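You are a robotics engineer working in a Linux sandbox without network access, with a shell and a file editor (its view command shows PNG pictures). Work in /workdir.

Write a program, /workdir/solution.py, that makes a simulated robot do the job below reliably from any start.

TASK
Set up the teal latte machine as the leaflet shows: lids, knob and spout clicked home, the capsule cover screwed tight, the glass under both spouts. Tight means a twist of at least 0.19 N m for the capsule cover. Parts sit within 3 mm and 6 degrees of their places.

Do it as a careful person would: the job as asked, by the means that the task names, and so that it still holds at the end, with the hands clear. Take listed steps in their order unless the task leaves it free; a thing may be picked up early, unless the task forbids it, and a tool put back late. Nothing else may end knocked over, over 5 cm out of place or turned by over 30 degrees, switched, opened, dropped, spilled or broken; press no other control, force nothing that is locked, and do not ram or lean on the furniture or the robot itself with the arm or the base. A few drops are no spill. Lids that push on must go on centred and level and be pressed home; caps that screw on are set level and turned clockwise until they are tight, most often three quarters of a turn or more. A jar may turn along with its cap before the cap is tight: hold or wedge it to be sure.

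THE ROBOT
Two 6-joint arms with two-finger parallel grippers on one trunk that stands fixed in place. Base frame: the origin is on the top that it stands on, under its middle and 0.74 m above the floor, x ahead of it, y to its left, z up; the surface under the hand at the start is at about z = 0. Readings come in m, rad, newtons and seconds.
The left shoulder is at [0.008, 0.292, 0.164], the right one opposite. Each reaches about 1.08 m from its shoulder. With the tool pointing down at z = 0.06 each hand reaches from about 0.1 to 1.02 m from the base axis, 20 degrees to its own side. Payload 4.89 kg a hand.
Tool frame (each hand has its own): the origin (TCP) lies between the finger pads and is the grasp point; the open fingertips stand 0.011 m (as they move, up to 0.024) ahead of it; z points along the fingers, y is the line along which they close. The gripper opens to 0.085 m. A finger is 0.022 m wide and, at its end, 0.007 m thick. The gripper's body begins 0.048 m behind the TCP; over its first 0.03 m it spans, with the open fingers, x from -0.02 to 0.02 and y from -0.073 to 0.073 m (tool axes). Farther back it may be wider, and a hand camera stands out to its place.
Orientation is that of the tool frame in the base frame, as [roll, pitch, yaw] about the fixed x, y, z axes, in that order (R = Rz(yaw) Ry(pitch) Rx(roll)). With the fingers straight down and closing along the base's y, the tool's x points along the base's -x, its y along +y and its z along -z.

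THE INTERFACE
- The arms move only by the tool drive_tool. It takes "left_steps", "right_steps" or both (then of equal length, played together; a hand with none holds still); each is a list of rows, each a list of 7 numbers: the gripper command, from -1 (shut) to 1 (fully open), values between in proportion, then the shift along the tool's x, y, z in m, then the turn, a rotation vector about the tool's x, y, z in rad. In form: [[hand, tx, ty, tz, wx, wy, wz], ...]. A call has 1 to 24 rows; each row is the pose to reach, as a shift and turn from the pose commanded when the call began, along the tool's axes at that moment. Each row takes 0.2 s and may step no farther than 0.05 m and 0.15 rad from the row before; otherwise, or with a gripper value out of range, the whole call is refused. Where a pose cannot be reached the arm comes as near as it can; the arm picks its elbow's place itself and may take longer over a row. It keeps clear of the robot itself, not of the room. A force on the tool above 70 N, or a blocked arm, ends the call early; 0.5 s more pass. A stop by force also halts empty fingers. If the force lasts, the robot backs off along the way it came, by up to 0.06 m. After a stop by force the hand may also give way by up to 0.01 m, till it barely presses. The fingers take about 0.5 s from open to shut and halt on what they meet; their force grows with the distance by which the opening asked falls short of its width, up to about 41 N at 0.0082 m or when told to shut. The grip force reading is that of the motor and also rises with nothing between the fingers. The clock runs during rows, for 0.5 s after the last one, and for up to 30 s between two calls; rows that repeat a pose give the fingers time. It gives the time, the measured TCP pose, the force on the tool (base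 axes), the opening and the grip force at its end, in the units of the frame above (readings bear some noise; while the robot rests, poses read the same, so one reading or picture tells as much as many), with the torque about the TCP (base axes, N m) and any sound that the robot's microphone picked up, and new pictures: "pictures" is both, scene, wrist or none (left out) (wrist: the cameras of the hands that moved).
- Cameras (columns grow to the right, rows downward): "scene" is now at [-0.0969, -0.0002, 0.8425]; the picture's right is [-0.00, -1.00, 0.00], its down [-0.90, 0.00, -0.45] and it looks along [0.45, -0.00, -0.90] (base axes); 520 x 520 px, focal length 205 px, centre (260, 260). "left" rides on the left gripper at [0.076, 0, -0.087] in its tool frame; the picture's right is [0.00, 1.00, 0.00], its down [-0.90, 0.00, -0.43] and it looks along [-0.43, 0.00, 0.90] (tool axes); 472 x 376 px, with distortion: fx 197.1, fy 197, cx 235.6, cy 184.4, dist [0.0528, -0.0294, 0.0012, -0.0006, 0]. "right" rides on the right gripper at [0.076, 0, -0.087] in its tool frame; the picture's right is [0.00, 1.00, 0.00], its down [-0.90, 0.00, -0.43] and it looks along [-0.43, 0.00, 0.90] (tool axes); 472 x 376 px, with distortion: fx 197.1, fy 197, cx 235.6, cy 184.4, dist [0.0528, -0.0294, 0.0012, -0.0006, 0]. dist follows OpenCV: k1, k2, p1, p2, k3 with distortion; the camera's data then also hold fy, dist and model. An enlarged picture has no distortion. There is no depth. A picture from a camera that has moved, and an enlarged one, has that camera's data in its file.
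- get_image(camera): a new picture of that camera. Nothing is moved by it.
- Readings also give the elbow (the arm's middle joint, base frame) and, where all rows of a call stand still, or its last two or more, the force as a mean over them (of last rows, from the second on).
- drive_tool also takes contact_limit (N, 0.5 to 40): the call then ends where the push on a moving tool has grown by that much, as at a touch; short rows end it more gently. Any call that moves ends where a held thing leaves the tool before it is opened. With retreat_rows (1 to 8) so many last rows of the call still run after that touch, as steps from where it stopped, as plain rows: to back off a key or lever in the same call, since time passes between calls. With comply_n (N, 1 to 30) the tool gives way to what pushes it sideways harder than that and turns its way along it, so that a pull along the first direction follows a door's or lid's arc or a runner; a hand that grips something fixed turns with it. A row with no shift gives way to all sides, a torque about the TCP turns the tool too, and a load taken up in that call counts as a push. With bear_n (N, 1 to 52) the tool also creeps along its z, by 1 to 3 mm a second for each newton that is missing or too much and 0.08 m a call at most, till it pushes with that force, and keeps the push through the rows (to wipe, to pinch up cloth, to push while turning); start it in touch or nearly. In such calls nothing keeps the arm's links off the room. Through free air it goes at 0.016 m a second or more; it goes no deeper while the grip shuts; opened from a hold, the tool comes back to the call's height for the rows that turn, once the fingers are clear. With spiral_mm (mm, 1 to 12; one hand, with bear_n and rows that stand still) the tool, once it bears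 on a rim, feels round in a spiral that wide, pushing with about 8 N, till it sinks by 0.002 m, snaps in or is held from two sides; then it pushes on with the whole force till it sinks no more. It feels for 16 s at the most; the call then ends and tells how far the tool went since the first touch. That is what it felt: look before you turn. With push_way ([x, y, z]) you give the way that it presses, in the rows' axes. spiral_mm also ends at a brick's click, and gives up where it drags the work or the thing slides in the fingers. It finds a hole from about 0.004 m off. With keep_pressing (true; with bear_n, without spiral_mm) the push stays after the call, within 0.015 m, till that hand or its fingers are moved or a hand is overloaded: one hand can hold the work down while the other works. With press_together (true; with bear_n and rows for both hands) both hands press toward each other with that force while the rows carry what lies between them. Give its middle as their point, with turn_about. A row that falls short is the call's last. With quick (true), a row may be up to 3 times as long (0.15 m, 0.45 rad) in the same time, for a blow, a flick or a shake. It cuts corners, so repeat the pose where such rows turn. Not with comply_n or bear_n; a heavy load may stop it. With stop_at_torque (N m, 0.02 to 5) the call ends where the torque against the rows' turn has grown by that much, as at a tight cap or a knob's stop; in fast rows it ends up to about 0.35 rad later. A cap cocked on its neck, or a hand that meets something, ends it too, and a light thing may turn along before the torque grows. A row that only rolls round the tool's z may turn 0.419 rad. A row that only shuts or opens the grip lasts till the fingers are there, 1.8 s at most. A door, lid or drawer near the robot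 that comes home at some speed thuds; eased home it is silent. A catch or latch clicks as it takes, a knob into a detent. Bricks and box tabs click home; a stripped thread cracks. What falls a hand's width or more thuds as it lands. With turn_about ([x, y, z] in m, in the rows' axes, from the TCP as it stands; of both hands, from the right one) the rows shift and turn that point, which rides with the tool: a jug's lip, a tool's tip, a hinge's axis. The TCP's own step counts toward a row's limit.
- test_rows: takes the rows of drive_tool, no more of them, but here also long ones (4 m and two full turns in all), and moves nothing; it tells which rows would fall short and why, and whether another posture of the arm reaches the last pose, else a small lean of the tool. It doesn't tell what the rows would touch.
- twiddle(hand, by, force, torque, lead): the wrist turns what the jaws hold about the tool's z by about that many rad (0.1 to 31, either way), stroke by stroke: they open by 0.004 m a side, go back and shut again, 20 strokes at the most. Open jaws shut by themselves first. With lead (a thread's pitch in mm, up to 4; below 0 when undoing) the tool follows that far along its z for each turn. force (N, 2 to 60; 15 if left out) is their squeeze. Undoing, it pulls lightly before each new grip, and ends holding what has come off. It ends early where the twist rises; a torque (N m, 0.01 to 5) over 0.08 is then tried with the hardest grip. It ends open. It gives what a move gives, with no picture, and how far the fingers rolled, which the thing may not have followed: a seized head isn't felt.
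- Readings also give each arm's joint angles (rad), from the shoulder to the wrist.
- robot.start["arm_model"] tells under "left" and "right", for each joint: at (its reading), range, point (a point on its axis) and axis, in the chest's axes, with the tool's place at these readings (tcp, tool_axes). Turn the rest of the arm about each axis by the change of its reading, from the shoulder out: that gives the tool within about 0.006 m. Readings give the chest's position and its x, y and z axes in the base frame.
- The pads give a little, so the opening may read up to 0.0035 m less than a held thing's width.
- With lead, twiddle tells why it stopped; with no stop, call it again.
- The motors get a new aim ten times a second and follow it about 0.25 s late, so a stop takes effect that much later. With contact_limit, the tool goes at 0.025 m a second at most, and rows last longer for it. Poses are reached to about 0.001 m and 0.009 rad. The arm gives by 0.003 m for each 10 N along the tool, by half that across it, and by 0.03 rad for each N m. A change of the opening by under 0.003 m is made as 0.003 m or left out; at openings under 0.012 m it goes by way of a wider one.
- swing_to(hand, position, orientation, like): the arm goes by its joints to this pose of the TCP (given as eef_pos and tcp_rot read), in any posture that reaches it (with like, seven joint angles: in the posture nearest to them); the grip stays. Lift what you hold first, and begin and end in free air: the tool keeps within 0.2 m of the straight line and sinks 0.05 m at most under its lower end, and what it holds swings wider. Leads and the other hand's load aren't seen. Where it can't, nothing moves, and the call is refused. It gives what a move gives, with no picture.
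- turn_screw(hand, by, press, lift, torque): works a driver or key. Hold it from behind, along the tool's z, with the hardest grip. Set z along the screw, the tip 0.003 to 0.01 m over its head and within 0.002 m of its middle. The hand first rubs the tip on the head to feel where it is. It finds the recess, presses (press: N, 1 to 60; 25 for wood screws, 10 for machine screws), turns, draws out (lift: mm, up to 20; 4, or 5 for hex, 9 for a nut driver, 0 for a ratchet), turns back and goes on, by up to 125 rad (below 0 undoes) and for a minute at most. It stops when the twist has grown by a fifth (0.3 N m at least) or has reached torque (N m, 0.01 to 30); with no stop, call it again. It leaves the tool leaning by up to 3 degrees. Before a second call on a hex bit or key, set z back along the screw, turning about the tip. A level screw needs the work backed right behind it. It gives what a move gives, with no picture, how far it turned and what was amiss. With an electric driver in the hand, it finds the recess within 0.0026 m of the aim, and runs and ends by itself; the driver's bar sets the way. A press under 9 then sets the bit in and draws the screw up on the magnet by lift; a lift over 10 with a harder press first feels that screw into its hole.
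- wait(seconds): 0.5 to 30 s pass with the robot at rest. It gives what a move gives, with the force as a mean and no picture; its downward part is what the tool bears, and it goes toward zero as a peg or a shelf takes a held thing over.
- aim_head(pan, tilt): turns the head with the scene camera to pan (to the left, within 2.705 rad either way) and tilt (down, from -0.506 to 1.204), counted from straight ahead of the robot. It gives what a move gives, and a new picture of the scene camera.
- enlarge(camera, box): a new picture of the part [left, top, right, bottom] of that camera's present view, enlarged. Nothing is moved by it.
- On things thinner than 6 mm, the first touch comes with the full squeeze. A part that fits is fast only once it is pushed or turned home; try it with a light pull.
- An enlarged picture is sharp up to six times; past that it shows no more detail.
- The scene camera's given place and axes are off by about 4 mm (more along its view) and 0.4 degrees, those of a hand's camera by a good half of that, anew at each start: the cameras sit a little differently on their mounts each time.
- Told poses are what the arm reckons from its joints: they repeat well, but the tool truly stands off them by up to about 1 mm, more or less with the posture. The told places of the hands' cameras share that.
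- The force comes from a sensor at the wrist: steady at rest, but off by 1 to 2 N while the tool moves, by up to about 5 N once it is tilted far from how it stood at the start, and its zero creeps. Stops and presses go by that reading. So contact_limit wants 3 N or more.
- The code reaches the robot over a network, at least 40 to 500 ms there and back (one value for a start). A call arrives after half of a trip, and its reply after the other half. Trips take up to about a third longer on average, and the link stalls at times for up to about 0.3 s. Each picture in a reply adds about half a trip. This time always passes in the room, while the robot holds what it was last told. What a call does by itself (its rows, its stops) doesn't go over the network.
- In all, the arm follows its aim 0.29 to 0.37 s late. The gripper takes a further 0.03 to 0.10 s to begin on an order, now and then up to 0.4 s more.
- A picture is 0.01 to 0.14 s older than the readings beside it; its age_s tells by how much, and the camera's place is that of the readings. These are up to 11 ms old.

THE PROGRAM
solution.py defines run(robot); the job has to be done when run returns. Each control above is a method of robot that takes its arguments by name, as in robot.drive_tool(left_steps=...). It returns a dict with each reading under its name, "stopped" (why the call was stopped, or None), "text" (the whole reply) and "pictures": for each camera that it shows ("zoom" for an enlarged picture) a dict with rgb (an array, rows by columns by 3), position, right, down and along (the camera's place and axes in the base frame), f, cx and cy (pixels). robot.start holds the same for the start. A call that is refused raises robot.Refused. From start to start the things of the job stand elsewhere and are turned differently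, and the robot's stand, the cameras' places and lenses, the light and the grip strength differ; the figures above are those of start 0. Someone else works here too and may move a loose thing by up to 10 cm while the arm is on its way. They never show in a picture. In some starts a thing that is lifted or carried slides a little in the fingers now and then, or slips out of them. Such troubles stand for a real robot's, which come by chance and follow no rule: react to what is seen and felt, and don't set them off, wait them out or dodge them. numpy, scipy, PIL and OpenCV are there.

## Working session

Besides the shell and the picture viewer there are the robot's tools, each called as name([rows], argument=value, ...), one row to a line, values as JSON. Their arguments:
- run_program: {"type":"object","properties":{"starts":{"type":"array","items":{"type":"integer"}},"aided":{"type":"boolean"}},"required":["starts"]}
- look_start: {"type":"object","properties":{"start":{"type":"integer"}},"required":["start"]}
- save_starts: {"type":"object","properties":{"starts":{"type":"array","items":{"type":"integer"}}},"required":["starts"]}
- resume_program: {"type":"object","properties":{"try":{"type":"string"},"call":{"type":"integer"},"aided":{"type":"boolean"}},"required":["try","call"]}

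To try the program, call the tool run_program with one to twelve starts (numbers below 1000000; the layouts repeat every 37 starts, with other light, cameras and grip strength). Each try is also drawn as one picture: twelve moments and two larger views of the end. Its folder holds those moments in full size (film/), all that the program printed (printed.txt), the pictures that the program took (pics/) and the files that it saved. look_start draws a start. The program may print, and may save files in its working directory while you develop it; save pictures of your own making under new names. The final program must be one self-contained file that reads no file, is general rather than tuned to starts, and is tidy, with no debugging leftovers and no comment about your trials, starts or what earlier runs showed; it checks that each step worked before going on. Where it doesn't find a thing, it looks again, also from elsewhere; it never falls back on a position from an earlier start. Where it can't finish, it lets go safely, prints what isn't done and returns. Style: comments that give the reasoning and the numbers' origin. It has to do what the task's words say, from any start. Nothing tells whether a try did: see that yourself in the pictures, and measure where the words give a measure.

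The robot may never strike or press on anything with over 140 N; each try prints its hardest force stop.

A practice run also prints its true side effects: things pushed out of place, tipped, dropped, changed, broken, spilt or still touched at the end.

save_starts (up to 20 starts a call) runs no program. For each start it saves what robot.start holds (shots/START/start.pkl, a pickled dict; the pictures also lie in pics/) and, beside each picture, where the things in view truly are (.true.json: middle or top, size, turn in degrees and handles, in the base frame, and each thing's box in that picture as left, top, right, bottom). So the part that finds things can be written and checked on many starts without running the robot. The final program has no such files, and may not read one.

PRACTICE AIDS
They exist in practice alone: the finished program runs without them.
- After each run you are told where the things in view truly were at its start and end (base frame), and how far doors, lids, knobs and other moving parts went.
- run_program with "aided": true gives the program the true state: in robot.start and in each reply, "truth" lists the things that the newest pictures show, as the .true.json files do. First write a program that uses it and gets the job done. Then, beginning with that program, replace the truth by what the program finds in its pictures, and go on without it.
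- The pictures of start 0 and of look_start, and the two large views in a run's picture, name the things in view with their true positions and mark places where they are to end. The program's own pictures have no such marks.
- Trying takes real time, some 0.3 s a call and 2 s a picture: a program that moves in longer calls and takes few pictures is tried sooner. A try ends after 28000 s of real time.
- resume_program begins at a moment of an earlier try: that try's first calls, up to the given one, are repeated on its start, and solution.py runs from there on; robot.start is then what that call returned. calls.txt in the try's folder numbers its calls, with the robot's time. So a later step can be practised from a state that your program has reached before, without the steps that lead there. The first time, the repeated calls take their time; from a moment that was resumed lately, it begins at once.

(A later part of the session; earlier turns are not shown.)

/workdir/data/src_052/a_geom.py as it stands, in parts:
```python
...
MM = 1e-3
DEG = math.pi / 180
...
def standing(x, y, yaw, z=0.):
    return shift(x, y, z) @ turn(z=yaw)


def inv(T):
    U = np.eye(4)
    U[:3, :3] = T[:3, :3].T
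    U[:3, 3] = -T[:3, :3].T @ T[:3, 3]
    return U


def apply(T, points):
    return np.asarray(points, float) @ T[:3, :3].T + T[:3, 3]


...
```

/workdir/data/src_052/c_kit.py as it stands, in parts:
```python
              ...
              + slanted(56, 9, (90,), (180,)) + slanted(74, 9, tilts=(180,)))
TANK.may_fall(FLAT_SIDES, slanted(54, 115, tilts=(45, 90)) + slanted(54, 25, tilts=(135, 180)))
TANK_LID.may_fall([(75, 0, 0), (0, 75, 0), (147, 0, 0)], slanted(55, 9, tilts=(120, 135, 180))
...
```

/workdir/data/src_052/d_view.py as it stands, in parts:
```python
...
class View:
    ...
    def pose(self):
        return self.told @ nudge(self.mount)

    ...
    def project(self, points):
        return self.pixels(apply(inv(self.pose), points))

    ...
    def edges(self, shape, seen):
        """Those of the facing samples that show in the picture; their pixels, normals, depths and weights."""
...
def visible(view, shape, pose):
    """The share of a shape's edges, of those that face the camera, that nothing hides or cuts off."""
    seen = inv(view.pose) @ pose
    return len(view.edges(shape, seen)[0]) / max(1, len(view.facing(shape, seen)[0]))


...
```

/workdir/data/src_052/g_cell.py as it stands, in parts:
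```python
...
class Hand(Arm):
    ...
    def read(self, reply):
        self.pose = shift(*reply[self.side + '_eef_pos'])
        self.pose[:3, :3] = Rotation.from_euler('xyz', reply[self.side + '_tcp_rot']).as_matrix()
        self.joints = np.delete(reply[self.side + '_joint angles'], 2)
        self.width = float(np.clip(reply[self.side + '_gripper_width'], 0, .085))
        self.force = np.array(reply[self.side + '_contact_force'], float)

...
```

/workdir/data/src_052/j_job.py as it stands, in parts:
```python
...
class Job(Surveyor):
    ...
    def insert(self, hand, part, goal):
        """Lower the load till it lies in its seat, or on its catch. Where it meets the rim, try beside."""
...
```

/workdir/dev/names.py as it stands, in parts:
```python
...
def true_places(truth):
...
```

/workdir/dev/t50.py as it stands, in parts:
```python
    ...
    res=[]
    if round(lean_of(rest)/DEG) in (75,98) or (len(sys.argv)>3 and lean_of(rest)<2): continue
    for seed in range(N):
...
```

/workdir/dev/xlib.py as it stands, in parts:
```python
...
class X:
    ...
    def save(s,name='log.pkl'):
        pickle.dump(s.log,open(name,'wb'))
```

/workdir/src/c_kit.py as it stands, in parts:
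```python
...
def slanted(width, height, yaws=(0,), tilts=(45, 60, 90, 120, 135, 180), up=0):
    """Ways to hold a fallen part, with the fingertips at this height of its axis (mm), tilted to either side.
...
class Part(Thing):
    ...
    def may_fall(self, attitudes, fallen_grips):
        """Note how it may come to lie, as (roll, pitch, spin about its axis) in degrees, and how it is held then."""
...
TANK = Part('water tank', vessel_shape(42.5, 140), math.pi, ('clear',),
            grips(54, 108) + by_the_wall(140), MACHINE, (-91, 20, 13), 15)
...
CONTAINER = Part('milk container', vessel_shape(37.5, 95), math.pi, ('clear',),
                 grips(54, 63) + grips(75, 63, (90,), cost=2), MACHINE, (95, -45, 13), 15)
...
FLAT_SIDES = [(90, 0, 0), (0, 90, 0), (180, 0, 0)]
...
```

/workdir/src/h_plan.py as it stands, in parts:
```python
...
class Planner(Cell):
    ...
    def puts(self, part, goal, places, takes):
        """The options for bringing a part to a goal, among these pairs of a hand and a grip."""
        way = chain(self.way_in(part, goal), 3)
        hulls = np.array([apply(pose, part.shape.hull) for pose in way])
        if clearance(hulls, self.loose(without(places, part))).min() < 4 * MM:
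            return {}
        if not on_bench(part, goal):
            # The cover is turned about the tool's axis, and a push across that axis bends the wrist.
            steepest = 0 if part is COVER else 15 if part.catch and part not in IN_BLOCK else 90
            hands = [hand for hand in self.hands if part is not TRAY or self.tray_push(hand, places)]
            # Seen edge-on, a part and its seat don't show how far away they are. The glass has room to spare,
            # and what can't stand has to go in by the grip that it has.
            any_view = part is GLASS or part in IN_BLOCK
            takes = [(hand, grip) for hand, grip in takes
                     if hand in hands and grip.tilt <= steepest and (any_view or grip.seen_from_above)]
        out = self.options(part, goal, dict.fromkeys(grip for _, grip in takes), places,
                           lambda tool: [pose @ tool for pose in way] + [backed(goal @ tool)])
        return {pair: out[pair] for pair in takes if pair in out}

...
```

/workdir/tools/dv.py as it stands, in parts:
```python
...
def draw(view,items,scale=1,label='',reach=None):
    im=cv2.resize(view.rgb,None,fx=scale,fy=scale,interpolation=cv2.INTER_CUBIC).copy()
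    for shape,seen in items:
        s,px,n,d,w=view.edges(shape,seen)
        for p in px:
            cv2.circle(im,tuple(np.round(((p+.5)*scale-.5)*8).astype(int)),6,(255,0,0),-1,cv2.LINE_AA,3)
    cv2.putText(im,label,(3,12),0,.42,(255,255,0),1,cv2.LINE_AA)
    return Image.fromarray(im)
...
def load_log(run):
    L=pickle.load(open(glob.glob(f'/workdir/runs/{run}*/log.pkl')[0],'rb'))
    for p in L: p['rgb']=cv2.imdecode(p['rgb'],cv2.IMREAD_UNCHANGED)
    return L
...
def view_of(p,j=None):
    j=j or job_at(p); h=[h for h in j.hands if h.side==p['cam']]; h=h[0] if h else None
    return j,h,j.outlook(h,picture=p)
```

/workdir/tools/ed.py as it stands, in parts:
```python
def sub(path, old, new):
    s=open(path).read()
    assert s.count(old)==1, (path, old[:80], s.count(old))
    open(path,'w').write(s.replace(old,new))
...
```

```bash
cd /workdir && for s in 3 6 9; do echo == $s; sed -n '/== LAY/,$p' runs/055_start$s/trace.txt | grep -v review | cut -c1-220 | head -70; done; sed -n 125,150p dev/log.py
```

```text
== 3
#54 == LAY water tank (90, 0, 0)
#54 t=129 == take water tank [left cost 8.4 tilt 40 w 2 BENCH]
    #57 measure water tank met 0.66 moved [-1.01 -0.27 -0.61] [0.24 0.03 0.03] vs truth [-0.07  0.39 -0.74] -0.6
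    #60 measure water tank met 0.60 moved [0.15 0.1  0.08] [ 0.07 -0.   -0.1 ] vs truth [ 0.23  0.24 -0.04] -0.7
    #63 measure_load water tank met 0.55 moved [-0.    0.51 -0.06] [ 0.13 -0.04  0.2 ] vs truth [0.21 0.11 0.01] -0.6
#63 t=150 == hand_on water tank [left cost 8.4 tilt 40 w 2 BENCH] 
#63 t=150 == set_down left 
    #67 measure_load water tank met 0.60 moved [  1.53   2.32 -11.76] [ 4.98 -0.3   0.44] vs truth [52.   47.01 26.19] -0.0
    #69 t=171 drive_tool left p=[489.1 376.7  29.2] F=[-3.3  1.9  2.9] M=[-0.5  -0.02 -0.29] w=2.8 ff=39.4 stopped in row 7 (left hand): TOUCH
#71 t=175 == lose water tank 
#71 t=175 == lose water tank 
>>> LAID water tank [0.52, 0.459, 0.027] 90
    #86 identify water tank -> 0.30 water tank [526.94 466.93  27.  ] lean 90 vs truth [ 6.94  7.93 27.  ] -0.8
#87 t=182 == tiles
    #93 search 6 rests, 7 views, 14.6 s
        0.60 water tank [470.43 414.23  27.  ] lean 90 vs truth [-49.57 -44.77  27.  ] -1.4
        0.53 water tank [576.87 505.64  27.  ] lean 90 vs truth [56.87 46.64 27.  ] -1.4
        0.53 water tank [576.76 505.59  27.  ] lean 90 vs truth [56.76 46.59 27.  ] -1.4
        0.43 water tank [501.97 444.23  27.  ] lean 90 vs truth [-18.03 -14.77  27.  ] -0.8
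        0.42 water tank [489.61 431.75 140.  ] lean 180 vs truth [-30.39 -27.25 140.  ] -0.1
        0.41 water tank [459.61 425.58  42.5 ] lean 90 vs truth [-60.39 -33.42  42.5 ] 88.6
        0.41 water tank [ 548.59 -220.89  140.  ] lean 180 vs truth [  28.59 -679.89  140.  ] 34.5
        0.40 water tank [ 484.4  -200.17   42.5 ] lean 90 vs truth [ -35.6  -659.17   42.5 ] 34.9
        0.37 water tank [ 626.96 -231.85   42.5 ] lean 90 vs truth [ 106.96 -690.85   42.5 ] 35.9
        0.37 water tank [ 542.86 -245.51   27.  ] lean 90 vs truth [  22.86 -704.51   27.  ] 35.0
        0.37 water tank [ 574.37 -109.09   27.  ] lean 90 vs truth [  54.37 -568.09   27.  ] 35.0
        0.36 water tank [ 628.35 -218.6    42.5 ] lean 90 vs truth [ 108.35 -677.6    42.5 ] 41.4
        0.36 water tank [ 474.59 -190.55  140.  ] lean 180 vs truth [ -45.41 -649.55  140.  ] 34.1
        0.36 water tank [553.21 356.95  42.5 ] lean 90 vs truth [  33.21 -102.05   42.5 ] -0.7
        0.36 water tank [430.74 380.77  27.  ] lean 90 vs truth [-89.26 -78.23  27.  ] -1.6
        0.35 water tank [ 426.6  -190.44   42.5 ] lean 90 vs truth [ -93.4  -649.44   42.5 ] 37.6
    #94 identify water tank -> 0.56 water tank [573.48 507.72  27.  ] lean 90 vs truth [53.48 48.72 27.  ] -0.1
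#94 t=182 == detour water tank
#94 t=182 == righting water tank
#94 t=182 == take water tank [left cost 7.1 tilt 45 w 85 BENCH]
    #95 t=217 drive_tool left p=[482.  426.7  96.1] F=[-1.9  1.4  1.7] M=[-0.32  0.   -0.1 ] w=16.1 ff=0.0 
    #96 t=218 drive_tool left p=[482.1 426.4  96.3] F=[-1.9  0.9  1.8] M=[-0.28  0.   -0.06] w=16.1 ff=0.0 
    #97 t=220 drive_tool left p=[482.1 426.4  96.3] F=[-1.8  0.9  1.3] M=[-0.26 -0.02 -0.06] w=85.0 ff=0.0 
    #98 identify water tank -> 0.67 water tank [467.14 412.25  27.  ] lean 90 vs truth [-52.86 -46.75  27.  ] -0.3
    #98 measure water tank met 0.75 moved [-1.86 -2.29 -0.72] [-0.04 -0.19 -0.01] vs truth [51.62 46.43 26.28] -0.3
    #98 measure water tank met 0.75 moved [-0.68  0.47 -0.8 ] [-0.02  0.31  0.02] vs truth [52.39 45.62 26.2 ] -0.9
    #98 measure water tank met 0.75 moved [-0.18 -0.11 -0.75] [ 0.02  0.31 -0.03] vs truth [-53.03 -46.5   26.25] -0.9
    #98 measure water tank met 0.52 moved [ 0.21 -0.49  0.02] [ 0.99 -0.    0.01] vs truth [28.26 34.17 42.52] -20.8
    #98 measure water tank met 0.52 moved [-1.39  1.32  0.03] [ 0.99  0.   -0.01] vs truth [-77.37 -57.71  42.53] -20.8
    #98 measure water tank met 0.59 moved [ -3.94 -12.34  -0.19] [-0.   -0.   -2.29] vs truth [-27.31 -33.93 139.81] 89.0
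>>> Trouble: the water tank lies otherwise than it seemed.
#98 t=220 == wind_up
#98 t=220 == back_off
#101 t=234 == back_off
final drip tray [-223.99  115.53   -8.  ] 45.0
final drip grid [ -86.87 -131.63  -26.  ] -44.0
final water tank [-291.18  107.17  -13.  ] 45.0
final tank lid [-233.14  -45.   -147.  ] -1.0
final capsule [-123.74 -319.92 -175.  ] 0.0
final capsule cover [-223.55  -96.84 -175.  ] -0.0
final milk container [187.01 204.98 -13.  ] 85.0
final frothing lid [ 220.89   74.57 -102.  ] -172.0
final suction tube [183.57 -57.82 -15.  ] -0.0
final froth knob [ 123.16   82.21 -132.  ] 0.0
final milk spout [181.83 -19.35 -95.72] -27.0
final glass [-434.67   28.38  -40.  ] 0.0
== 6
#49 == LAY water tank (90, 0, 0)
#49 t=123 == take water tank [left cost 6.6 tilt 40 w 2 BENCH]
    #53 measure water tank met 0.68 moved [-0.46 -0.11 -0.61] [0.16 0.01 0.14] vs truth [-0.2  -0.32 -0.61] 0.3
    #56 measure water tank met 0.60 moved [0.55 0.68 0.22] [0.04 0.06 1.09] vs truth [0.37 0.55 0.22] 1.4
    #63 measure_load water tank met 0.54 moved [ 0.57 -0.43 -0.15] [ 0.16  0.04 -0.05] vs truth [ 1.45  0.37 -0.57] -0.6
#63 t=148 == hand_on water tank [left cost 6.6 tilt 40 w 2 BENCH] 
#63 t=148 == set_down left 
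    #67 measure_load water tank met 0.66 moved [ 0.11  0.54 -0.47] [0.31 0.06 0.33] vs truth [ 1.05 70.37 26.84] 0.0
    #69 t=164 drive_tool left p=[277.8 385.   30.2] F=[-1.5 -0.1  1.4] M=[-0.15 -0.26 -0.13] w=2.9 ff=37.4 stopped in row 7 (left hand): TOUCH
#71 t=168 == lose water tank 
#71 t=168 == lose water tank 
>>> LAID water tank [0.318, 0.46, 0.027] 90
    #86 identify water tank -> 0.34 water tank [390.13 581.54  42.5 ] lean 90 vs truth [ 72.13 121.54  42.5 ] 0.1
    #87 identify water tank -> 0.33 water tank [220.19 581.16  42.5 ] lean 90 vs truth [-97.81 121.16  42.5 ] 0.1
#87 t=173 == go_and_see left water tank  
    #89 identify water tank -> 0.34 water tank [342.83 607.29  42.5 ] lean 90 vs truth [ 24.83 147.29  42.5 ] -0.1
    #90 identify water tank -> 0.34 water tank [343.82 607.31  42.5 ] lean 90 vs truth [ 25.82 147.31  42.5 ] -0.1
#90 t=188 == go_and_see left water tank  
    #92 identify water tank -> 0.34 water tank [228.6  608.32  42.5 ] lean 90 vs truth [-89.4  148.32  42.5 ] -0.2
    #93 identify water tank -> 0.37 water tank [252.77 608.2   42.5 ] lean 90 vs truth [-65.23 148.2   42.5 ] -0.1
    #94 identify water tank -> 0.38 water tank [290.72 608.63  27.  ] lean 90 vs truth [-27.28 148.63  27.  ] 89.8
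#94 t=196 == go_and_see left water tank  
    #96 identify water tank -> 0.40 water tank [392.54 600.67  42.5 ] lean 90 vs truth [ 74.54 140.67  42.5 ] -0.2
    #97 identify water tank -> 0.38 water tank [382.48 600.64  42.5 ] lean 90 vs truth [ 64.48 140.64  42.5 ] -0.1
#97 t=209 == go_and_see left water tank  
    #99 identify water tank -> 0.33 water tank [393.22 606.5   42.5 ] lean 90 vs truth [ 75.22 146.5   42.5 ] -0.1
#101 t=226 == tiles
    #107 search 6 rests, 7 views, 22.3 s
        0.68 water tank [318.59 390.17  27.  ] lean 90 vs truth [  0.59 -69.83  27.  ] 0.5
        0.57 water tank [318.37 383.89  27.  ] lean 90 vs truth [  0.37 -76.11  27.  ] 0.5
        0.55 water tank [317.35 531.73  27.  ] lean 90 vs truth [-0.65 71.73 27.  ] 0.5
        0.55 water tank [317.22 531.63  27.  ] lean 90 vs truth [-0.78 71.63 27.  ] 0.5
        0.48 water tank [ 410.73 -166.49   42.5 ] lean 90 vs truth [  92.73 -626.49   42.5 ] 14.2
        0.46 water tank [328.43 415.84  42.5 ] lean 90 vs truth [ 10.43 -44.16  42.5 ] -89.4
        0.44 water tank [317.91 441.61  27.  ] lean 90 vs truth [ -0.09 -18.39  27.  ] 0.6
        0.43 water tank [218.06 431.15  27.  ] lean 90 vs truth [-99.94 -28.85  27.  ] -89.4
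        0.43 water tank [ 342.2  -104.53   27.  ] lean 90 vs truth [  24.2  -564.53   27.  ] -89.9
        0.40 water tank [302.4 456.5  27. ] lean 90 vs truth [-15.6  -3.5  27. ] -89.5
        0.39 water tank [328.17 438.51  42.5 ] lean 90 vs truth [ 10.17 -21.49  42.5 ] -89.4
        0.38 water tank [ 541.71 -119.36   42.5 ] lean 90 vs truth [ 223.71 -579.36   42.5 ] 21.2
        0.38 water tank [ 405.39 -162.53   42.5 ] lean 90 vs truth [  87.39 -622.53   42.5 ] 8.1
        0.38 water tank [ 543.29 -124.87   42.5 ] lean 90 vs truth [ 225.29 -584.87   42.5 ] 17.8
        0.37 water tank [319.32 418.35 140.  ] lean 180 vs truth [  1.32 -41.65 140.  ] 0.4
        0.37 water tank [ 403.76 -167.45   27.  ] lean 90 vs truth [  85.76 -627.45   27.  ] -74.3
    #108 identify water tank -> 0.52 water tank [318.88 531.16  27.  ] lean 90 vs truth [ 0.88 71.16 27.  ] 0.3
#108 t=226 == detour water tank
#108 t=226 == righting water tank
#108 t=226 == take water tank [left cost 3.9 tilt -45 w 85 BENCH]
    #109 t=257 drive_tool left p=[320.9 408.1  96.5] F=[-0.9 -0.5 -0.6] M=[ 0.14 -0.16 -0.01] w=15.9 ff=0.0 
    #110 t=259 drive_tool left p=[319.8 408.   96.4] F=[-1.5 -0.3 -0.2] M=[ 0.08 -0.23 -0.08] w=85.0 ff=0.1 
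    #111 identify water tank -> 0.64 water tank [317.03 529.94  27.  ] lean 90 vs truth [-0.97 69.94 27.  ] 0.6
    #111 measure water tank met 0.69 moved [-0.17 -1.31  0.1 ] [ 0.03 -0.53  0.01] vs truth [ 0.71 69.85 27.1 ] -0.2
    #111 measure water tank met 0.84 moved [ 0.87 -0.49  0.12] [0.03 0.53 0.05] vs truth [  0.31 -69.95  27.12] 0.5
    #111 measure water tank met 0.71 moved [-0.42 -0.61  0.08] [ 0.03  0.56 -0.07] vs truth [-0.97 69.94 27.08] 0.6
    #111 measure water tank met 0.41 moved [ 0.26 -0.05 -0.02] [0.69 0.   0.01] vs truth [-16.56 -68.54  42.48] 18.3
    #111 measure water tank met 0.40 moved [1.62 1.16 0.09] [ 1.04 -0.01 -0.03] vs truth [-18.44  70.07  42.59] 23.8
    #111 measure water tank met 0.47 moved [-0.77 -4.71  0.4 ] [ 0.01 -0.01 -7.34] vs truth [-17.3  -27.64 140.4 ] -88.8
    #111 measure water tank met 0.69 moved [-0.17 -1.31  0.1 ] [ 0.03 -0.53  0.01] vs truth [ 0.71 69.85 27.1 ] -0.2
    #112 t=263 drive_tool left p=[318.8 407.5  96.2] F=[-1.6 -0.4  0.3] M=[ 0.05 -0.22 -0.1 ] w=85.0 ff=0.1 
    #113 t=266 drive_tool left p=[317.9 407.4  34.4] F=[-1.9  0.1  0.3] M=[-0.01 -0.25 -0.1 ] w=85.0 ff=0.2 
    #114 measure water tank met 0.62 moved [-1.16 -0.74  0.28] [-0.    0.3   0.02] vs truth [-0.44 69.12 27.28] 0.1
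    #115 t=268 drive_tool left p=[318.2 406.6  34.4] F=[-1.5  0.5  0.4] M=[-0.07 -0.22 -0.09] w=85.0 ff=0.1 
    #116 t=270 drive_tool left p=[317.6 407.1  34.6] F=[-1.5  0.4  0. ] M=[-0.01 -0.23 -0.09] w=85.0 ff=0.2 
    #117 t=271 drive_tool left p=[317.9 405.9  34.3] F=[-1.5  0.3  0. ] M=[ 0.   -0.23 -0.08] w=85.0 ff=0.0 
    #118 t=272 drive_tool left p=[317.5 407.   34.5] F=[-1.4  0.1  0.1] M=[ 0.02 -0.22 -0.08] w=85.0 ff=0.2 
    #119 t=274 drive_tool left p=[317.6 407.   34.7] F=[-1.4 -0.1  0. ] M=[ 0.01 -0.19 -0.07] w=84.7 ff=38.2 
    #121 measure_load water tank met 0.61 moved [1.94 0.58 7.86] [ 3.1  -1.03  0.1 ] vs truth [ 1.41 69.92 34.97] -0.6
#121 t=276 == wind_up
#121 t=276 == back_off
#122 t=280 == parking left
== 9
#45 == LAY water tank (90, 0, 0)
#45 t=126 == take water tank [left cost 6.1 tilt 40 w 2 BENCH]
    #48 measure water tank met 0.75 moved [ 1.89 -0.28 -0.08] [ 0.24  0.09 -0.12] vs truth [-0.98 -1.21 -0.37] -0.4
    #51 measure water tank met 0.60 moved [-0.1  -0.01  0.4 ] [ 0.08  0.07 -0.1 ] vs truth [-0.78 -1.13  0.1 ] -0.4
    #54 measure_load water tank met 0.72 moved [-0.21 -2.04  0.51] [ 0.66  0.61 -0.56] vs truth [-0.72 -1.95  1.24] -1.0
#54 t=145 == hand_on water tank [left cost 6.1 tilt 40 w 2 BENCH] 
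#54 t=145 == set_down left 
    #58 measure_load water tank met 0.72 moved [-2.44  0.53 -0.31] [-0.35 -0.92 -0.88] vs truth [-2.1  70.82 28.13] 0.1
    #60 t=162 drive_tool left p=[421.4 304.3  30.9] F=[-0.8 -1.9  0.3] M=[ 0.05 -0.03 -0.09] w=2.8 ff=35.4 stopped in row 8 (left hand): TOUCH
#62 t=167 == lose water tank 
#62 t=167 == lose water tank 
>>> LAID water tank [0.381, 0.379, 0.027] 90
#69 t=172 == lose drip grid 
    #77 identify water tank -> 0.52 water tank [380.85 359.88  27.  ] lean 90 vs truth [ -0.15 -19.12  27.  ] -0.3
    #78 identify water tank -> 0.45 water tank [380.75 359.66  27.  ] lean 90 vs truth [ -0.25 -19.34  27.  ] -0.2
    #79 identify drip grid -> 0.81 drip grid [248.05  -2.47  -0.29] lean 0 vs truth [-3.95 -1.47 -0.29] -0.1
#79 t=172 == detour water tank
#79 t=172 == righting water tank
#79 t=172 == detour water tank
#79 t=172 == righting water tank
>>> Giving up the water tank could not be fitted
#79 t=172 == wind_up
#79 t=172 == back_off
#79 t=172 == back_off
final drip tray [-230. -234.   -8.] -78.0
final drip grid [ -68. -124.  -26.] -23.0
final water tank [-354.  -60.  -13.] -90.0
final tank lid [-232.   92. -147.] 49.0
final capsule [  57.  -187.2 -175. ] 0.0
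final capsule cover [  39.  -326.2 -175. ] 0.0
final milk container [201. 114. -13.] 33.0
final frothing lid [ 132.  -21. -102.] 178.0
final suction tube [ 132. -140.  -15.] -0.0
final froth knob [-164. -239. -132.] -0.0
final milk spout [ 125.79 -109.82  -95.72] -16.0
final glass [-233.  -67.  -40.] -0.0
_wrap('calibrate',True,True,after=_cal); _wrap('get_bearings',True,after=_cal)
for _n in ('review','follow_hunches','let_go'): _wrap(_n,False)
for _n in ('measure','measure_load','measure_seat','check'): _wrap(_n,False,True)
for _n in ('insert','press'): _wrap(_n,False,after=_short)
_run=run
def run(robot):
    for t in robot.start.get('truth') or []: DEV['truth'][t['name']]=t
    try: _run(_Robot(robot))
    except Exception:
        trace(traceback.format_exc()); builtins.print(traceback.format_exc()[-600:])
    pickle.dump(DEV['log'],open('log.pkl','wb'))
    job=DEV['job']
    if DEV['truth']:
        job.call('get_image',camera='scene')
        TP=true_places(DEV['truth'].values()); W={MACHINE:TP[MACHINE]}; bad=[]
        for p in PARTS:
            W[p]=W[p.host]@p.seat; d=inv(W[p])@TP[p]; yaw=wrap(yaw_of(d),p.period if len(p.turns)<3 else 1e-9)/DEG
            trace('final',p.name,d[:3,3]*1e3,round(yaw,1))
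            if norm(d[:3,3])>.0025 or abs(yaw)>4: bad.append(f"{p.name} {norm(d[:3,3])*1e3:.1f} mm {yaw:.0f} deg")
        builtins.print('off:',bad if len(bad)<4 else len(bad))
    builtins.print(f"calls {DEV['n']} time {DEV['t']:.0f} cpu {_time.process_time():.0f}")
```

```bash
cd /workdir && cat > dev/t123.py <<'E'
exec(open('/workdir/tools/dv.py').read())
ims=[]
for run,ns in (('055_start3',(86,94,98)),('055_start6',(108,111,114)),('055_start9',(77,78))):
    L=load_log(run)
    for n in ns:
        p=[q for q in L if q['n']==n][0]; j,h,v=view_of(p); ims.append(draw(v,[],1,f'{run} {n}').resize((560,446)))
W=Image.new('RGB',(560*3,446*3))
for k,i in enumerate(ims): W.paste(i,(k%3*560,k//3*446))
W.save('/workdir/pics/wide.png')
E
python3 dev/t123.py; cat src/d_view.py
```

```text
# ----------------------------------------------------- pictures and fitting

# What an edge counts that is out of sight: about as much as one that meets something by chance.
UNSEEN = .25
CHANCE = np.random.default_rng(0)


class View:
    """An enlarged picture, which has no distortion, with its camera.

    'told' is the camera's pose as the robot reckons it; 'mount' (shared by all views of
    that camera) holds the correction for how it really sits. What may hide an edge is listed in
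    'places' (the things, as far as they are known), in 'screens' (the hands, as shape and
    pose) and in 'balls' (the arms, as x, y, z and radius).
    """

    def __init__(self, picture, told, mount, places, screens, balls):
        self.rgb, self.size = picture['rgb'], np.array(picture['rgb'].shape[1::-1])
        self.f, self.centre = picture['f'], np.array([picture['cx'], picture['cy']]) - .5
        self.told, self.mount, self.places, self.screens, self.balls = told, mount, places, screens, balls
        self._slopes = {}

    @property
    def pose(self):
        return self.told @ nudge(self.mount)

    def shrunk(self, factor):
        cx, cy = (self.centre + .5) * factor
        rgb = cv2.resize(self.rgb, None, fx=factor, fy=factor, interpolation=cv2.INTER_AREA)
        return View(dict(rgb=rgb, f=self.f * factor, cx=cx, cy=cy),
                    self.told, self.mount, self.places, self.screens, self.balls)

    def pixels(self, in_camera):
        return in_camera[..., :2] / np.maximum(in_camera[..., 2:], 1e-3) * self.f + self.centre

    def project(self, points):
        return self.pixels(apply(inv(self.pose), points))

    def inside(self, pixels, border=3):
        return ((pixels > border) & (pixels < self.size - 1 - border)).all(-1)

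    def tints(self, blur, black):
        """Log brightness, log(red / green) and log(blue / green): alike in light and in shade.

        'black' is added first, to keep the grain of dark places down.
        """
        light = cv2.GaussianBlur(np.log(self.rgb.astype(np.float32) + black), (0, 0), blur)
        return np.dstack([light.mean(2), light[..., ::2] - light[..., 1:2]])

    def slopes(self, blur):
        """The tints' gradients at this blur, along x and then along y, each in units of its own grain."""
        if blur not in self._slopes:
            image = self.tints(blur, 25)
            gx, gy = cv2.Sobel(image, -1, 1, 0), cv2.Sobel(image, -1, 0, 1)
            grain = np.percentile(np.hypot(gx[::3, ::3], gy[::3, ::3]), 35, axis=(0, 1))
            grain = np.float32(math.sqrt(3) * np.maximum(grain, np.array([.012, .004, .004]) / blur))
            self._slopes[blur] = np.dstack([gx / grain, gy / grain])
        return self._slopes[blur]

    def crests(self):
        """For each of eight directions, how firm an edge across it lies within a pixel or two."""
        gx, gy = np.dsplit(self.slopes(1.2), 2)
        xx, xy, yy = (gx * gx).sum(2), (gx * gy).sum(2), (gy * gy).sum(2)
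        out = np.zeros((8, *xx.shape), np.float32)
        for k in range(8):
            c, s = math.cos(k * math.pi / 8), math.sin(k * math.pi / 8)
            strength = np.sqrt(np.maximum(3 * (c * c * xx + 2 * c * s * xy + s * s * yy) - 2 * (xx + yy), 0))
            crest = firmness(strength) * (strength > .92 * cv2.dilate(strength, None))
            out[k] = cv2.blur(cv2.dilate(crest, None), (3, 3))
        out[:, [0, -1]] = out[:, :, [0, -1]] = UNSEEN
        return out

    def roughly_met(self, in_camera, normals, weight):
        """The share of these edge samples that lie on a crest, for each row of their points in the camera's frame."""
        column, row = np.clip(np.rint(self.pixels(np.float32(in_camera))), 0, self.size - 1).astype(int).T
        direction = np.rint(np.arctan2(normals[:, 1], normals[:, 0]) * 8 / math.pi).astype(int) % 8
        return weight @ self.crests[direction[:, None], row, column] / weight.sum()

    def response(self, pixels, normals, tone, blur, averaged):
        """How strong an edge across these normals is at these pixels (rows by columns).

        Some edges are averaged over five places along them, which halves the grain.
        """
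        steps = [averaged * normals[..., ::-1] * (k, -k) for k in (-6, -3, 0, 3, 6)]
        g = sum(cv2.remap(self.slopes(blur), (pixels + step).astype(np.float32), None, cv2.INTER_LINEAR)
                for step in steps) * np.where(averaged, .4, .2)
        nx, ny = normals[..., :1], normals[..., 1:]
        across = g[..., :3] * nx + g[..., 3:] * ny
        along = g[..., 3:] * nx - g[..., :3] * ny
        strength = np.sqrt(np.maximum((across ** 2 - 2 * along ** 2).sum(-1), 0))
        return np.where(tone * across.sum(-1) < 0, 0, strength)

    def hidden(self, in_camera, own=None):
        """Which of these points of the camera's frame lie behind something other than their own shape."""
        pose = self.pose
        middles, rays = apply(inv(pose), self.balls[:, :3]), unit(in_camera)
        along = rays @ middles.T
        hidden = ((along > 0) & (along < np.linalg.norm(in_camera, axis=1)[:, None])
                  & ((middles ** 2).sum(1) - along ** 2 < self.balls[:, 3] ** 2)).any(1)
        for screen, place in self.screens + [(thing.shape, place) for thing, place in self.places.items()]:
            if screen.solids and screen.solids is not getattr(own, 'solids', None) and not hidden.all():
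                there = inv(place) @ pose
                hidden[~hidden] = screen.hides(apply(there, in_camera[~hidden]), there[:3, 3], 1.2 * MM)
        return hidden

    def facing(self, shape, seen):
        """The samples of a shape that face the camera; their points in its frame, normals in the picture, weights.

        'seen' is the shape's pose in the camera's frame.
        """
        s = shape.samples[shape.shown(inv(seen)[:3, 3])]
        points = apply(seen, s[:, :3])
        step = self.pixels(apply(seen, s[:, :3] + 1e-4 * s[:, 3:6])) - self.pixels(points)
        # An edge that runs towards the camera is foreshortened, and counts for less.
        share = np.minimum(np.linalg.norm(step, axis=1) * np.abs(points[:, 2]) / self.f / 1e-4, 1)
        # So do marks on a face that is seen at a grazing angle, since they crowd together.
        squarely = np.abs((unit(points) @ seen[:3, :3] * s[:, 6:9]).sum(1))
        share *= np.where((s[:, 6:9] == s[:, 9:12]).all(1), np.minimum(squarely / .3, 1), 1)
        keep = share > .25
        return s[keep], points[keep], unit(step[keep])[:, ::-1] * (1, -1), (share * s[:, 14])[keep]

    def edges(self, shape, seen):
        """Those of the facing samples that show in the picture; their pixels, normals, depths and weights."""
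        s, points, normals, weight = self.facing(shape, seen)
        pixels = self.pixels(points)
        keep = self.inside(pixels) & (points[:, 2] > .03)
        keep[keep] = ~self.hidden(points[keep], shape)
        return s[keep], pixels[keep], normals[keep], points[keep, 2], weight[keep]


def firmness(strength):
    """0 for grain, towards 1 for any true edge: strong edges must not outvote faint ones."""
    return strength ** 2 / (strength ** 2 + 9)


def match(view, shape, seen, reach):
    """Pair each edge sample with the likeliest edge of the picture within reach (m) of it."""
    s, pixels, normals, depth, weight = view.edges(shape, seen)
    if len(s) < 4:
        return None
    scale = view.f / np.median(depth)
    span = max(2.5, reach * scale)
    offsets = np.linspace(-span, span, 2 * min(30, int(2 * span)) + 1)
    probe = pixels[:, None] + normals[:, None] * offsets[:, None]
    # The edges of clear things are always faint. Others are averaged where they run straight for 24 pixels.
    averaged = shape.clear | (s[:, 15] * scale > 24)
    strength = view.response(probe, normals[:, None], s[:, 13:14], 1.2 if span < 12 else 2., averaged[:, None, None])
    left, middle, right = strength[:, :-2], strength[:, 1:-1], strength[:, 2:]
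    merit = ((middle >= left) & (middle > right)) * firmness(middle) * middle ** .25
    merit = merit * np.exp(-(offsets[1:-1] / span) ** 2 * 1.5)
    row, best = np.arange(len(s)), merit.argmax(1)
    a, b, c = left[row, best], middle[row, best], right[row, best]
    peak = np.clip((a - c) / np.minimum(2 * (a - 2 * b + c), -1e-6), -.5, .5)
    offset = offsets[best + 1] + peak * (offsets[1] - offsets[0])
    return dict(points=s[:, :3], normals=normals, found=pixels + normals * offset[:, None],
                metres=depth / view.f, full=weight, weight=weight * firmness(b) * (merit[row, best] > 0))


def fit(terms, spread, reaches, start=0.):
    """Move the parameters from their start till the shapes' edges lie on those of the pictures.

    terms: (view, shape, function from the parameters to the shape's pose in the camera's frame).
    spread: how large each parameter is expected to be. reaches: the shrinking search width, in mm.
    Gives the parameters and the share of the edges that were met.
    """
    x = np.zeros(len(spread)) + start
    for reach in reaches:
        pairs = [(view, seen, match(view, shape, seen(x), reach * MM)) for view, shape, seen in terms]
        pairs = [pair for pair in pairs if pair[2]]
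        if not pairs:
            return x, 0.

        def gaps(x):
            return np.concatenate([((view.pixels(apply(seen(x), m['points'])) - m['found'])
                                    * m['normals']).sum(1) * m['metres'] for view, seen, m in pairs])

        weight, full, metres = (np.concatenate([m[key] for _, _, m in pairs])
                                for key in ('weight', 'full', 'metres'))
        gap = gaps(x)
        slope = np.array([(gaps(x + step) - gap) / 1e-3 for step in np.diag(spread * 1e-3)]).T
        # Neighbouring samples err together, hence the generous 0.6 mm for each.
        noise = np.maximum(.6 * MM, metres)
        here, change = x / spread, np.zeros(len(x))
        for _ in range(6):
            width = np.maximum(reach * .3 * MM, .6 * metres)
            w = weight / (1 + ((gap + slope @ change) / width) ** 2) ** 2 / noise ** 2
            normal = slope.T @ (slope * w[:, None]) + np.eye(len(x))
            change = -np.linalg.solve(normal, slope.T @ (w * gap) + here)
        x = x + change * spread
    met = np.exp(-(gaps(x) / np.maximum(.7 * MM, 1.3 * metres)) ** 2)
    return x, float((weight * met).sum() / full.sum())


def refit(view, shape, pose, spread, reaches=(5, 3, 2, 1.2, .8, .8), about=None):
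    """A shape's pose by this view, and the share of its edges that it shows there.

    The spread counts in the shape's own frame, or in the frame 'about'.
    """
    about = pose if about is None else about
    seen, rest = inv(view.pose) @ about, inv(about) @ pose
    x, met = fit([(view, shape, lambda x: seen @ nudge(x) @ rest)], spread, reaches)
    return about @ nudge(x) @ rest, met


def visible(view, shape, pose):
    """The share of a shape's edges, of those that face the camera, that nothing hides or cuts off."""
    seen = inv(view.pose) @ pose
    return len(view.edges(shape, seen)[0]) / max(1, len(view.facing(shape, seen)[0]))


def hunt(view, shape, pose, spread, about):
    """The few shifts and turns, of thousands within this spread, that bring most of a shape's edges together."""
    s, _, normals, depth, weight = view.edges(shape, inv(view.pose) @ pose)
    if len(s) < 8:
        return []
    some = np.s_[::1 + len(s) // 100]
    points, seen = apply(inv(about) @ pose, s[some, :3]), inv(view.pose) @ about
    best = np.zeros((1, 6))
    # Each round scatters less widely round the best of the last, and looks at a finer picture (pixels to the mm).
    for scatter, fineness, kept in ((1, .7, 24), (.3, 1, 14), (.12, 1.6, 6)):
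        coarse = view.shrunk(min(1., fineness / MM * np.median(depth) / view.f))
        tries = np.vstack([best, *(best[:, None] + CHANCE.normal(0, scatter, (len(best), 4000 // len(best), 6)))])
        steps = tries * spread
        moved = points @ Rotation.from_rotvec(-steps[:, 3:]).as_matrix() + steps[:, None, :3]
        merits = coarse.roughly_met(apply(seen, moved), normals[some], weight[some]) - .003 * (tries ** 2).sum(1)
        chosen = []
        for _ in range(kept):
            chosen.append(merits.argmax())
            merits[((moved[:, ::5] - moved[chosen[-1], ::5]) ** 2).sum(2).mean(1) < (2 * MM) ** 2] = -1
        best = tries[chosen]
    return best * spread


def seek(view, shape, pose, spreads, about, doubt=.04):
    """A shape's pose by a sharp view, and the share of its edges met.

    It is expected within the first spread of this pose, but may lie anywhere within the second. A plain fit
    would then settle on a neighbouring edge, such as the grid's next slot or a shadow's rim. A far pose
    has to beat the near one by the share 'doubt'.
    """
    def shown(there):
        return view.edges(shape, inv(view.pose) @ there)[4].sum() + 1

    def worth(found, met):
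        """Nothing is gained by hiding edges, and of two fits that are alike the nearer is the likelier."""
        stray = np.linalg.norm(apply(found, shape.hull) - apply(pose, shape.hull), axis=1).mean()
        return UNSEEN + (met - UNSEEN) * min(1., shown(found) / shown(pose)) - 5 * stray

    near, far = spreads
    plain = refit(view, shape, pose, near, (2.5, 1.5, 1, .8, .8), about)
    rivals = [refit(view, shape, there @ inv(about) @ pose, np.maximum(near, far / 3), (1.5, 1, .8, .8), there)
              for there in (about @ nudge(x) for x in hunt(view, shape, pose, far, about))]
    return max([plain] + rivals, key=lambda result: worth(*result) + doubt * (result is plain))
```

View /workdir/pics/wide.png

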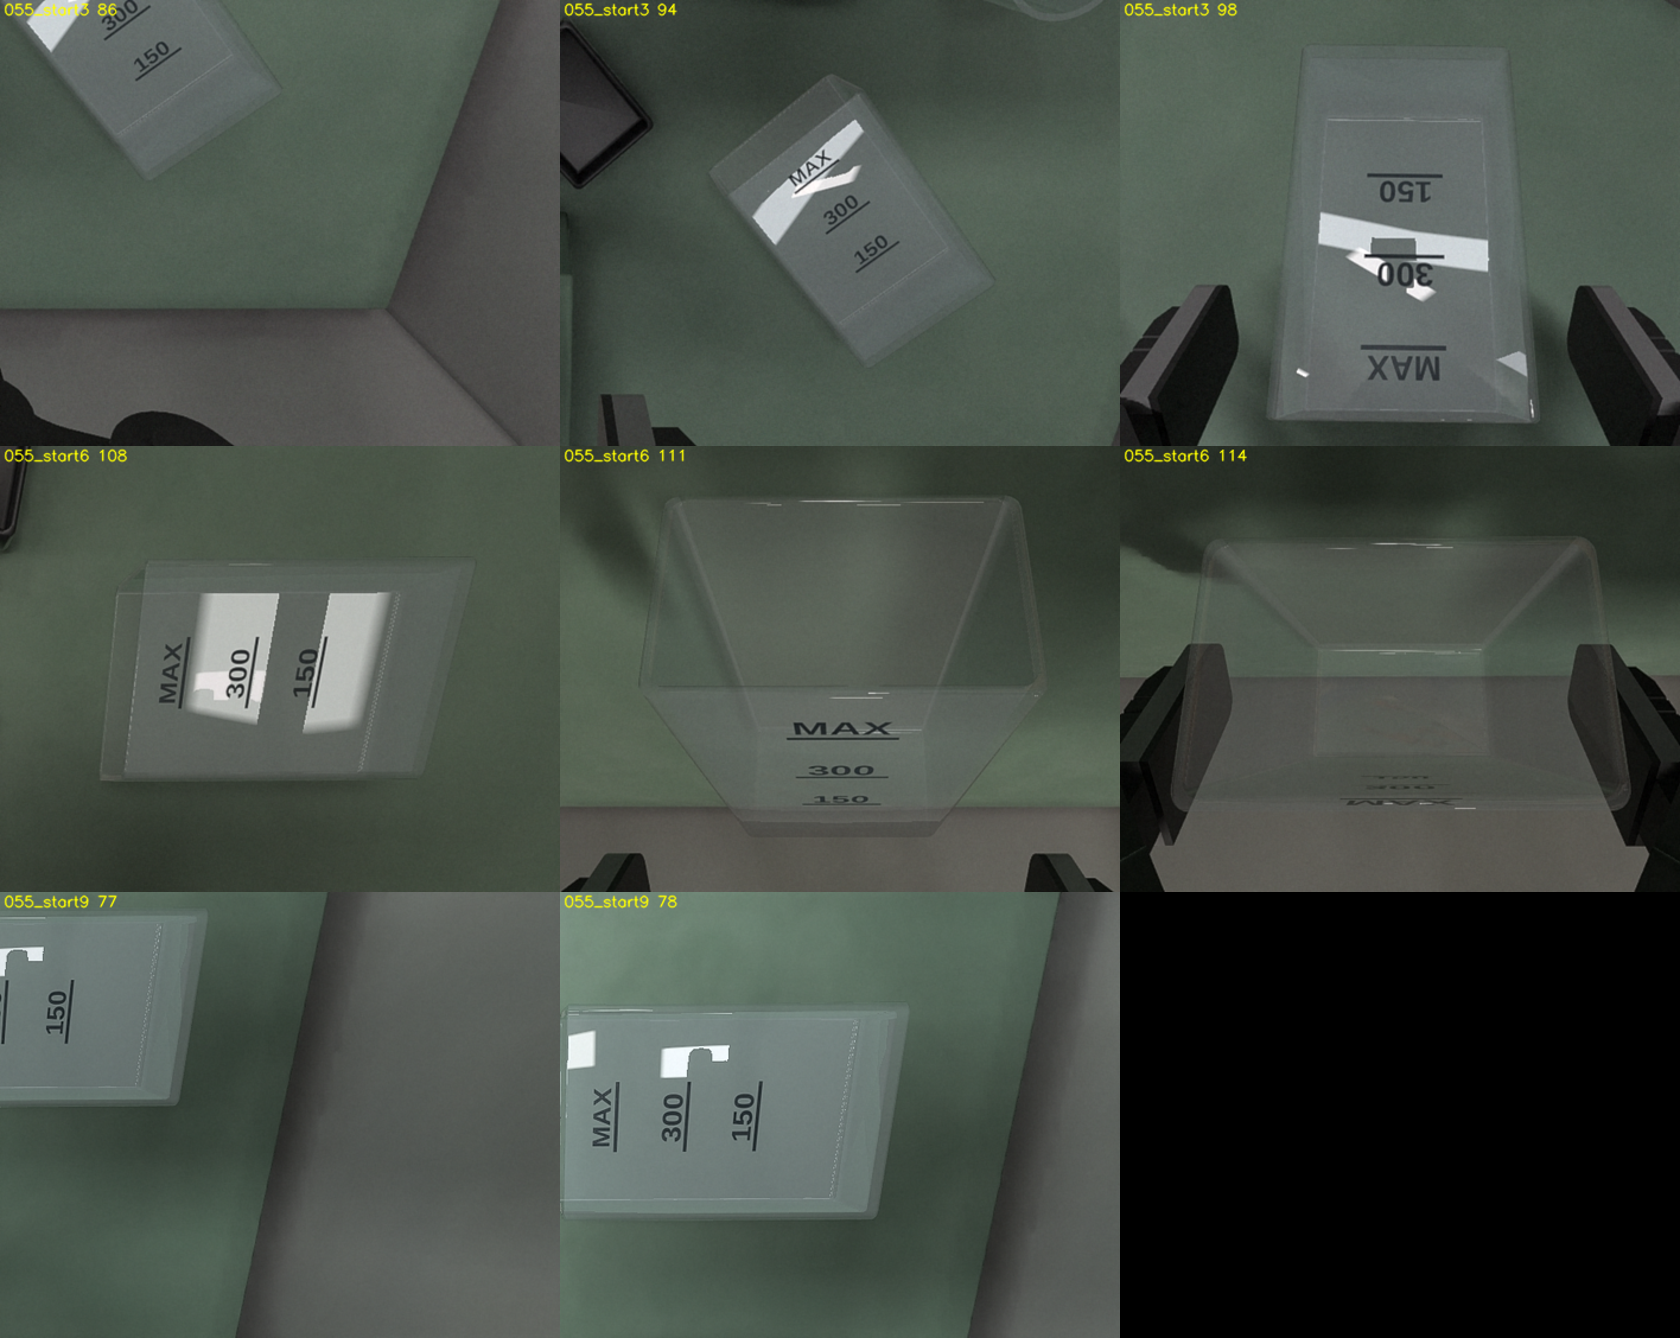

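```bash
cd /workdir && cp data/src_052/*.py src/ && python3 - <<'E'
import sys; sys.path.insert(0,'tools')
from ed import sub
sub('src/c_kit.py','''TANK.may_fall(FLAT_SIDES, slanted(54, 115, tilts=(45, 90)) + slanted(54, 25, tilts=(135, 180)))''',
'''# On a long wall the tank is as wide as the open jaws, which just slide over its rounded edges.
TANK.may_fall(FLAT_SIDES, slanted(54, 115, tilts=(45, 90)) + slanted(54, 25, tilts=(90, 135, 180))
              + slanted(85, 115, (90,), (45, 90)) + slanted(85, 70, (90,), (90,)) + slanted(85, 25, (90,), (90, 135)))''')
sub('src/h_plan.py','''            takes = [(hand, grip) for hand, grip in takes
                     if hand in hands and grip.tilt <= steepest and (any_view or grip.seen_from_above)]
''','''            # Jaws that can't open any wider might draw the part out of its seat again.
            takes = [(hand, grip) for hand, grip in takes if hand in hands and grip.tilt <= steepest
                     and (any_view or grip.seen_from_above) and grip.width < .08]
''')
E
cat > dev/t124.py <<'E'
exec(open('/workdir/tools/dv.py').read())
ims=[]
for run,ns in (('055_start3',(94,98)),('055_start6',(108,111)),('055_start9',(78,))):
    L=load_log(run)
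    for n in ns:
        p=[q for q in L if q['n']==n][0]; j,h,v=view_of(p); t=p['truth']['tall water tank']
        for a in (0,180):
            T=standing(*t['centre'][:2],(t['yaw']+a)*DEG)@TANK.falls[0][0]
            wall=[[(x*MM,.027*np.sign(T[2,1]),z*MM) for x in np.arange(-45,45,.5)] for z in np.arange(145,-5,-.5)]
            ims.append(cv2.remap(v.rgb,np.float32(v.project(apply(T,wall))),None,cv2.INTER_LINEAR))
L=load_log('053_start1208'); n=0
for p in L:
    if p['cam']!='scene' and p['stage'] in('review','follow_hunches','go_and_see'):
        j,h,v=view_of(p); T=true_places(p['truth'].values())[CONTAINER]
        c=apply(inv(T),v.pose[:3,3])
        if visible(v,CONTAINER.shape,T)>.95 and abs(c[1])>.3*c[2] and n<4:
            wall=[[(x*MM,.027*np.sign(c[1]),z*MM) for x in np.arange(-45,45,.5)] for z in np.arange(145,-5,-.5)]
            ims.append(cv2.remap(v.rgb,np.float32(v.project(apply(T,wall))),None,cv2.INTER_LINEAR)); n+=1
ims+= [ims[0]*0]*(14-len(ims))
Image.fromarray(np.vstack([np.hstack(ims[:7]),np.hstack(ims[7:14])])).save('/workdir/pics/wide2.png')
E
python3 dev/t124.py & sed -i 's/^    if round(lean_of(rest)\/DEG) in (75,98)/    if (os.environ.get("K") and k!=int(os.environ["K"])) or round(lean_of(rest)\/DEG) in (75,98)/' dev/t50.py; time K=0 python3 dev/t50.py 24 "water tank"; wait
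```

```text
water tank     fall 0 lean 90: 90>0>seat(29mm 4s) NONE(11mm 7s) 0>seat(9mm 10s) 90>0>seat(59mm 4s) 0>seat(17mm 1s) 90>0>seat(11mm 4s) 0>seat(32mm 1s) 0>seat(20mm 1s) 90>0>seat(14mm 5s) 90>0>seat(12mm 5s) 90>0>seat(7mm 7s) 90>0>seat(14mm 9s) 90>0>seat(65mm 3s) 90>0>glass>seat(8mm 5s) 90>0>seat(13mm 3s) 90>0>seat(30mm 4s) 0>seat(30mm 1s) 90>0>seat(57mm 3s) 90>0>seat(16mm 4s) 0>seat(18mm 2s) NONE(11mm 0s) 90>0>seat(16mm 3s) 90>0>seat(16mm 9s) 90>0>seat(26mm 7s)
real	1m45.929s
user	1m46.449s
sys	0m1.028s
```

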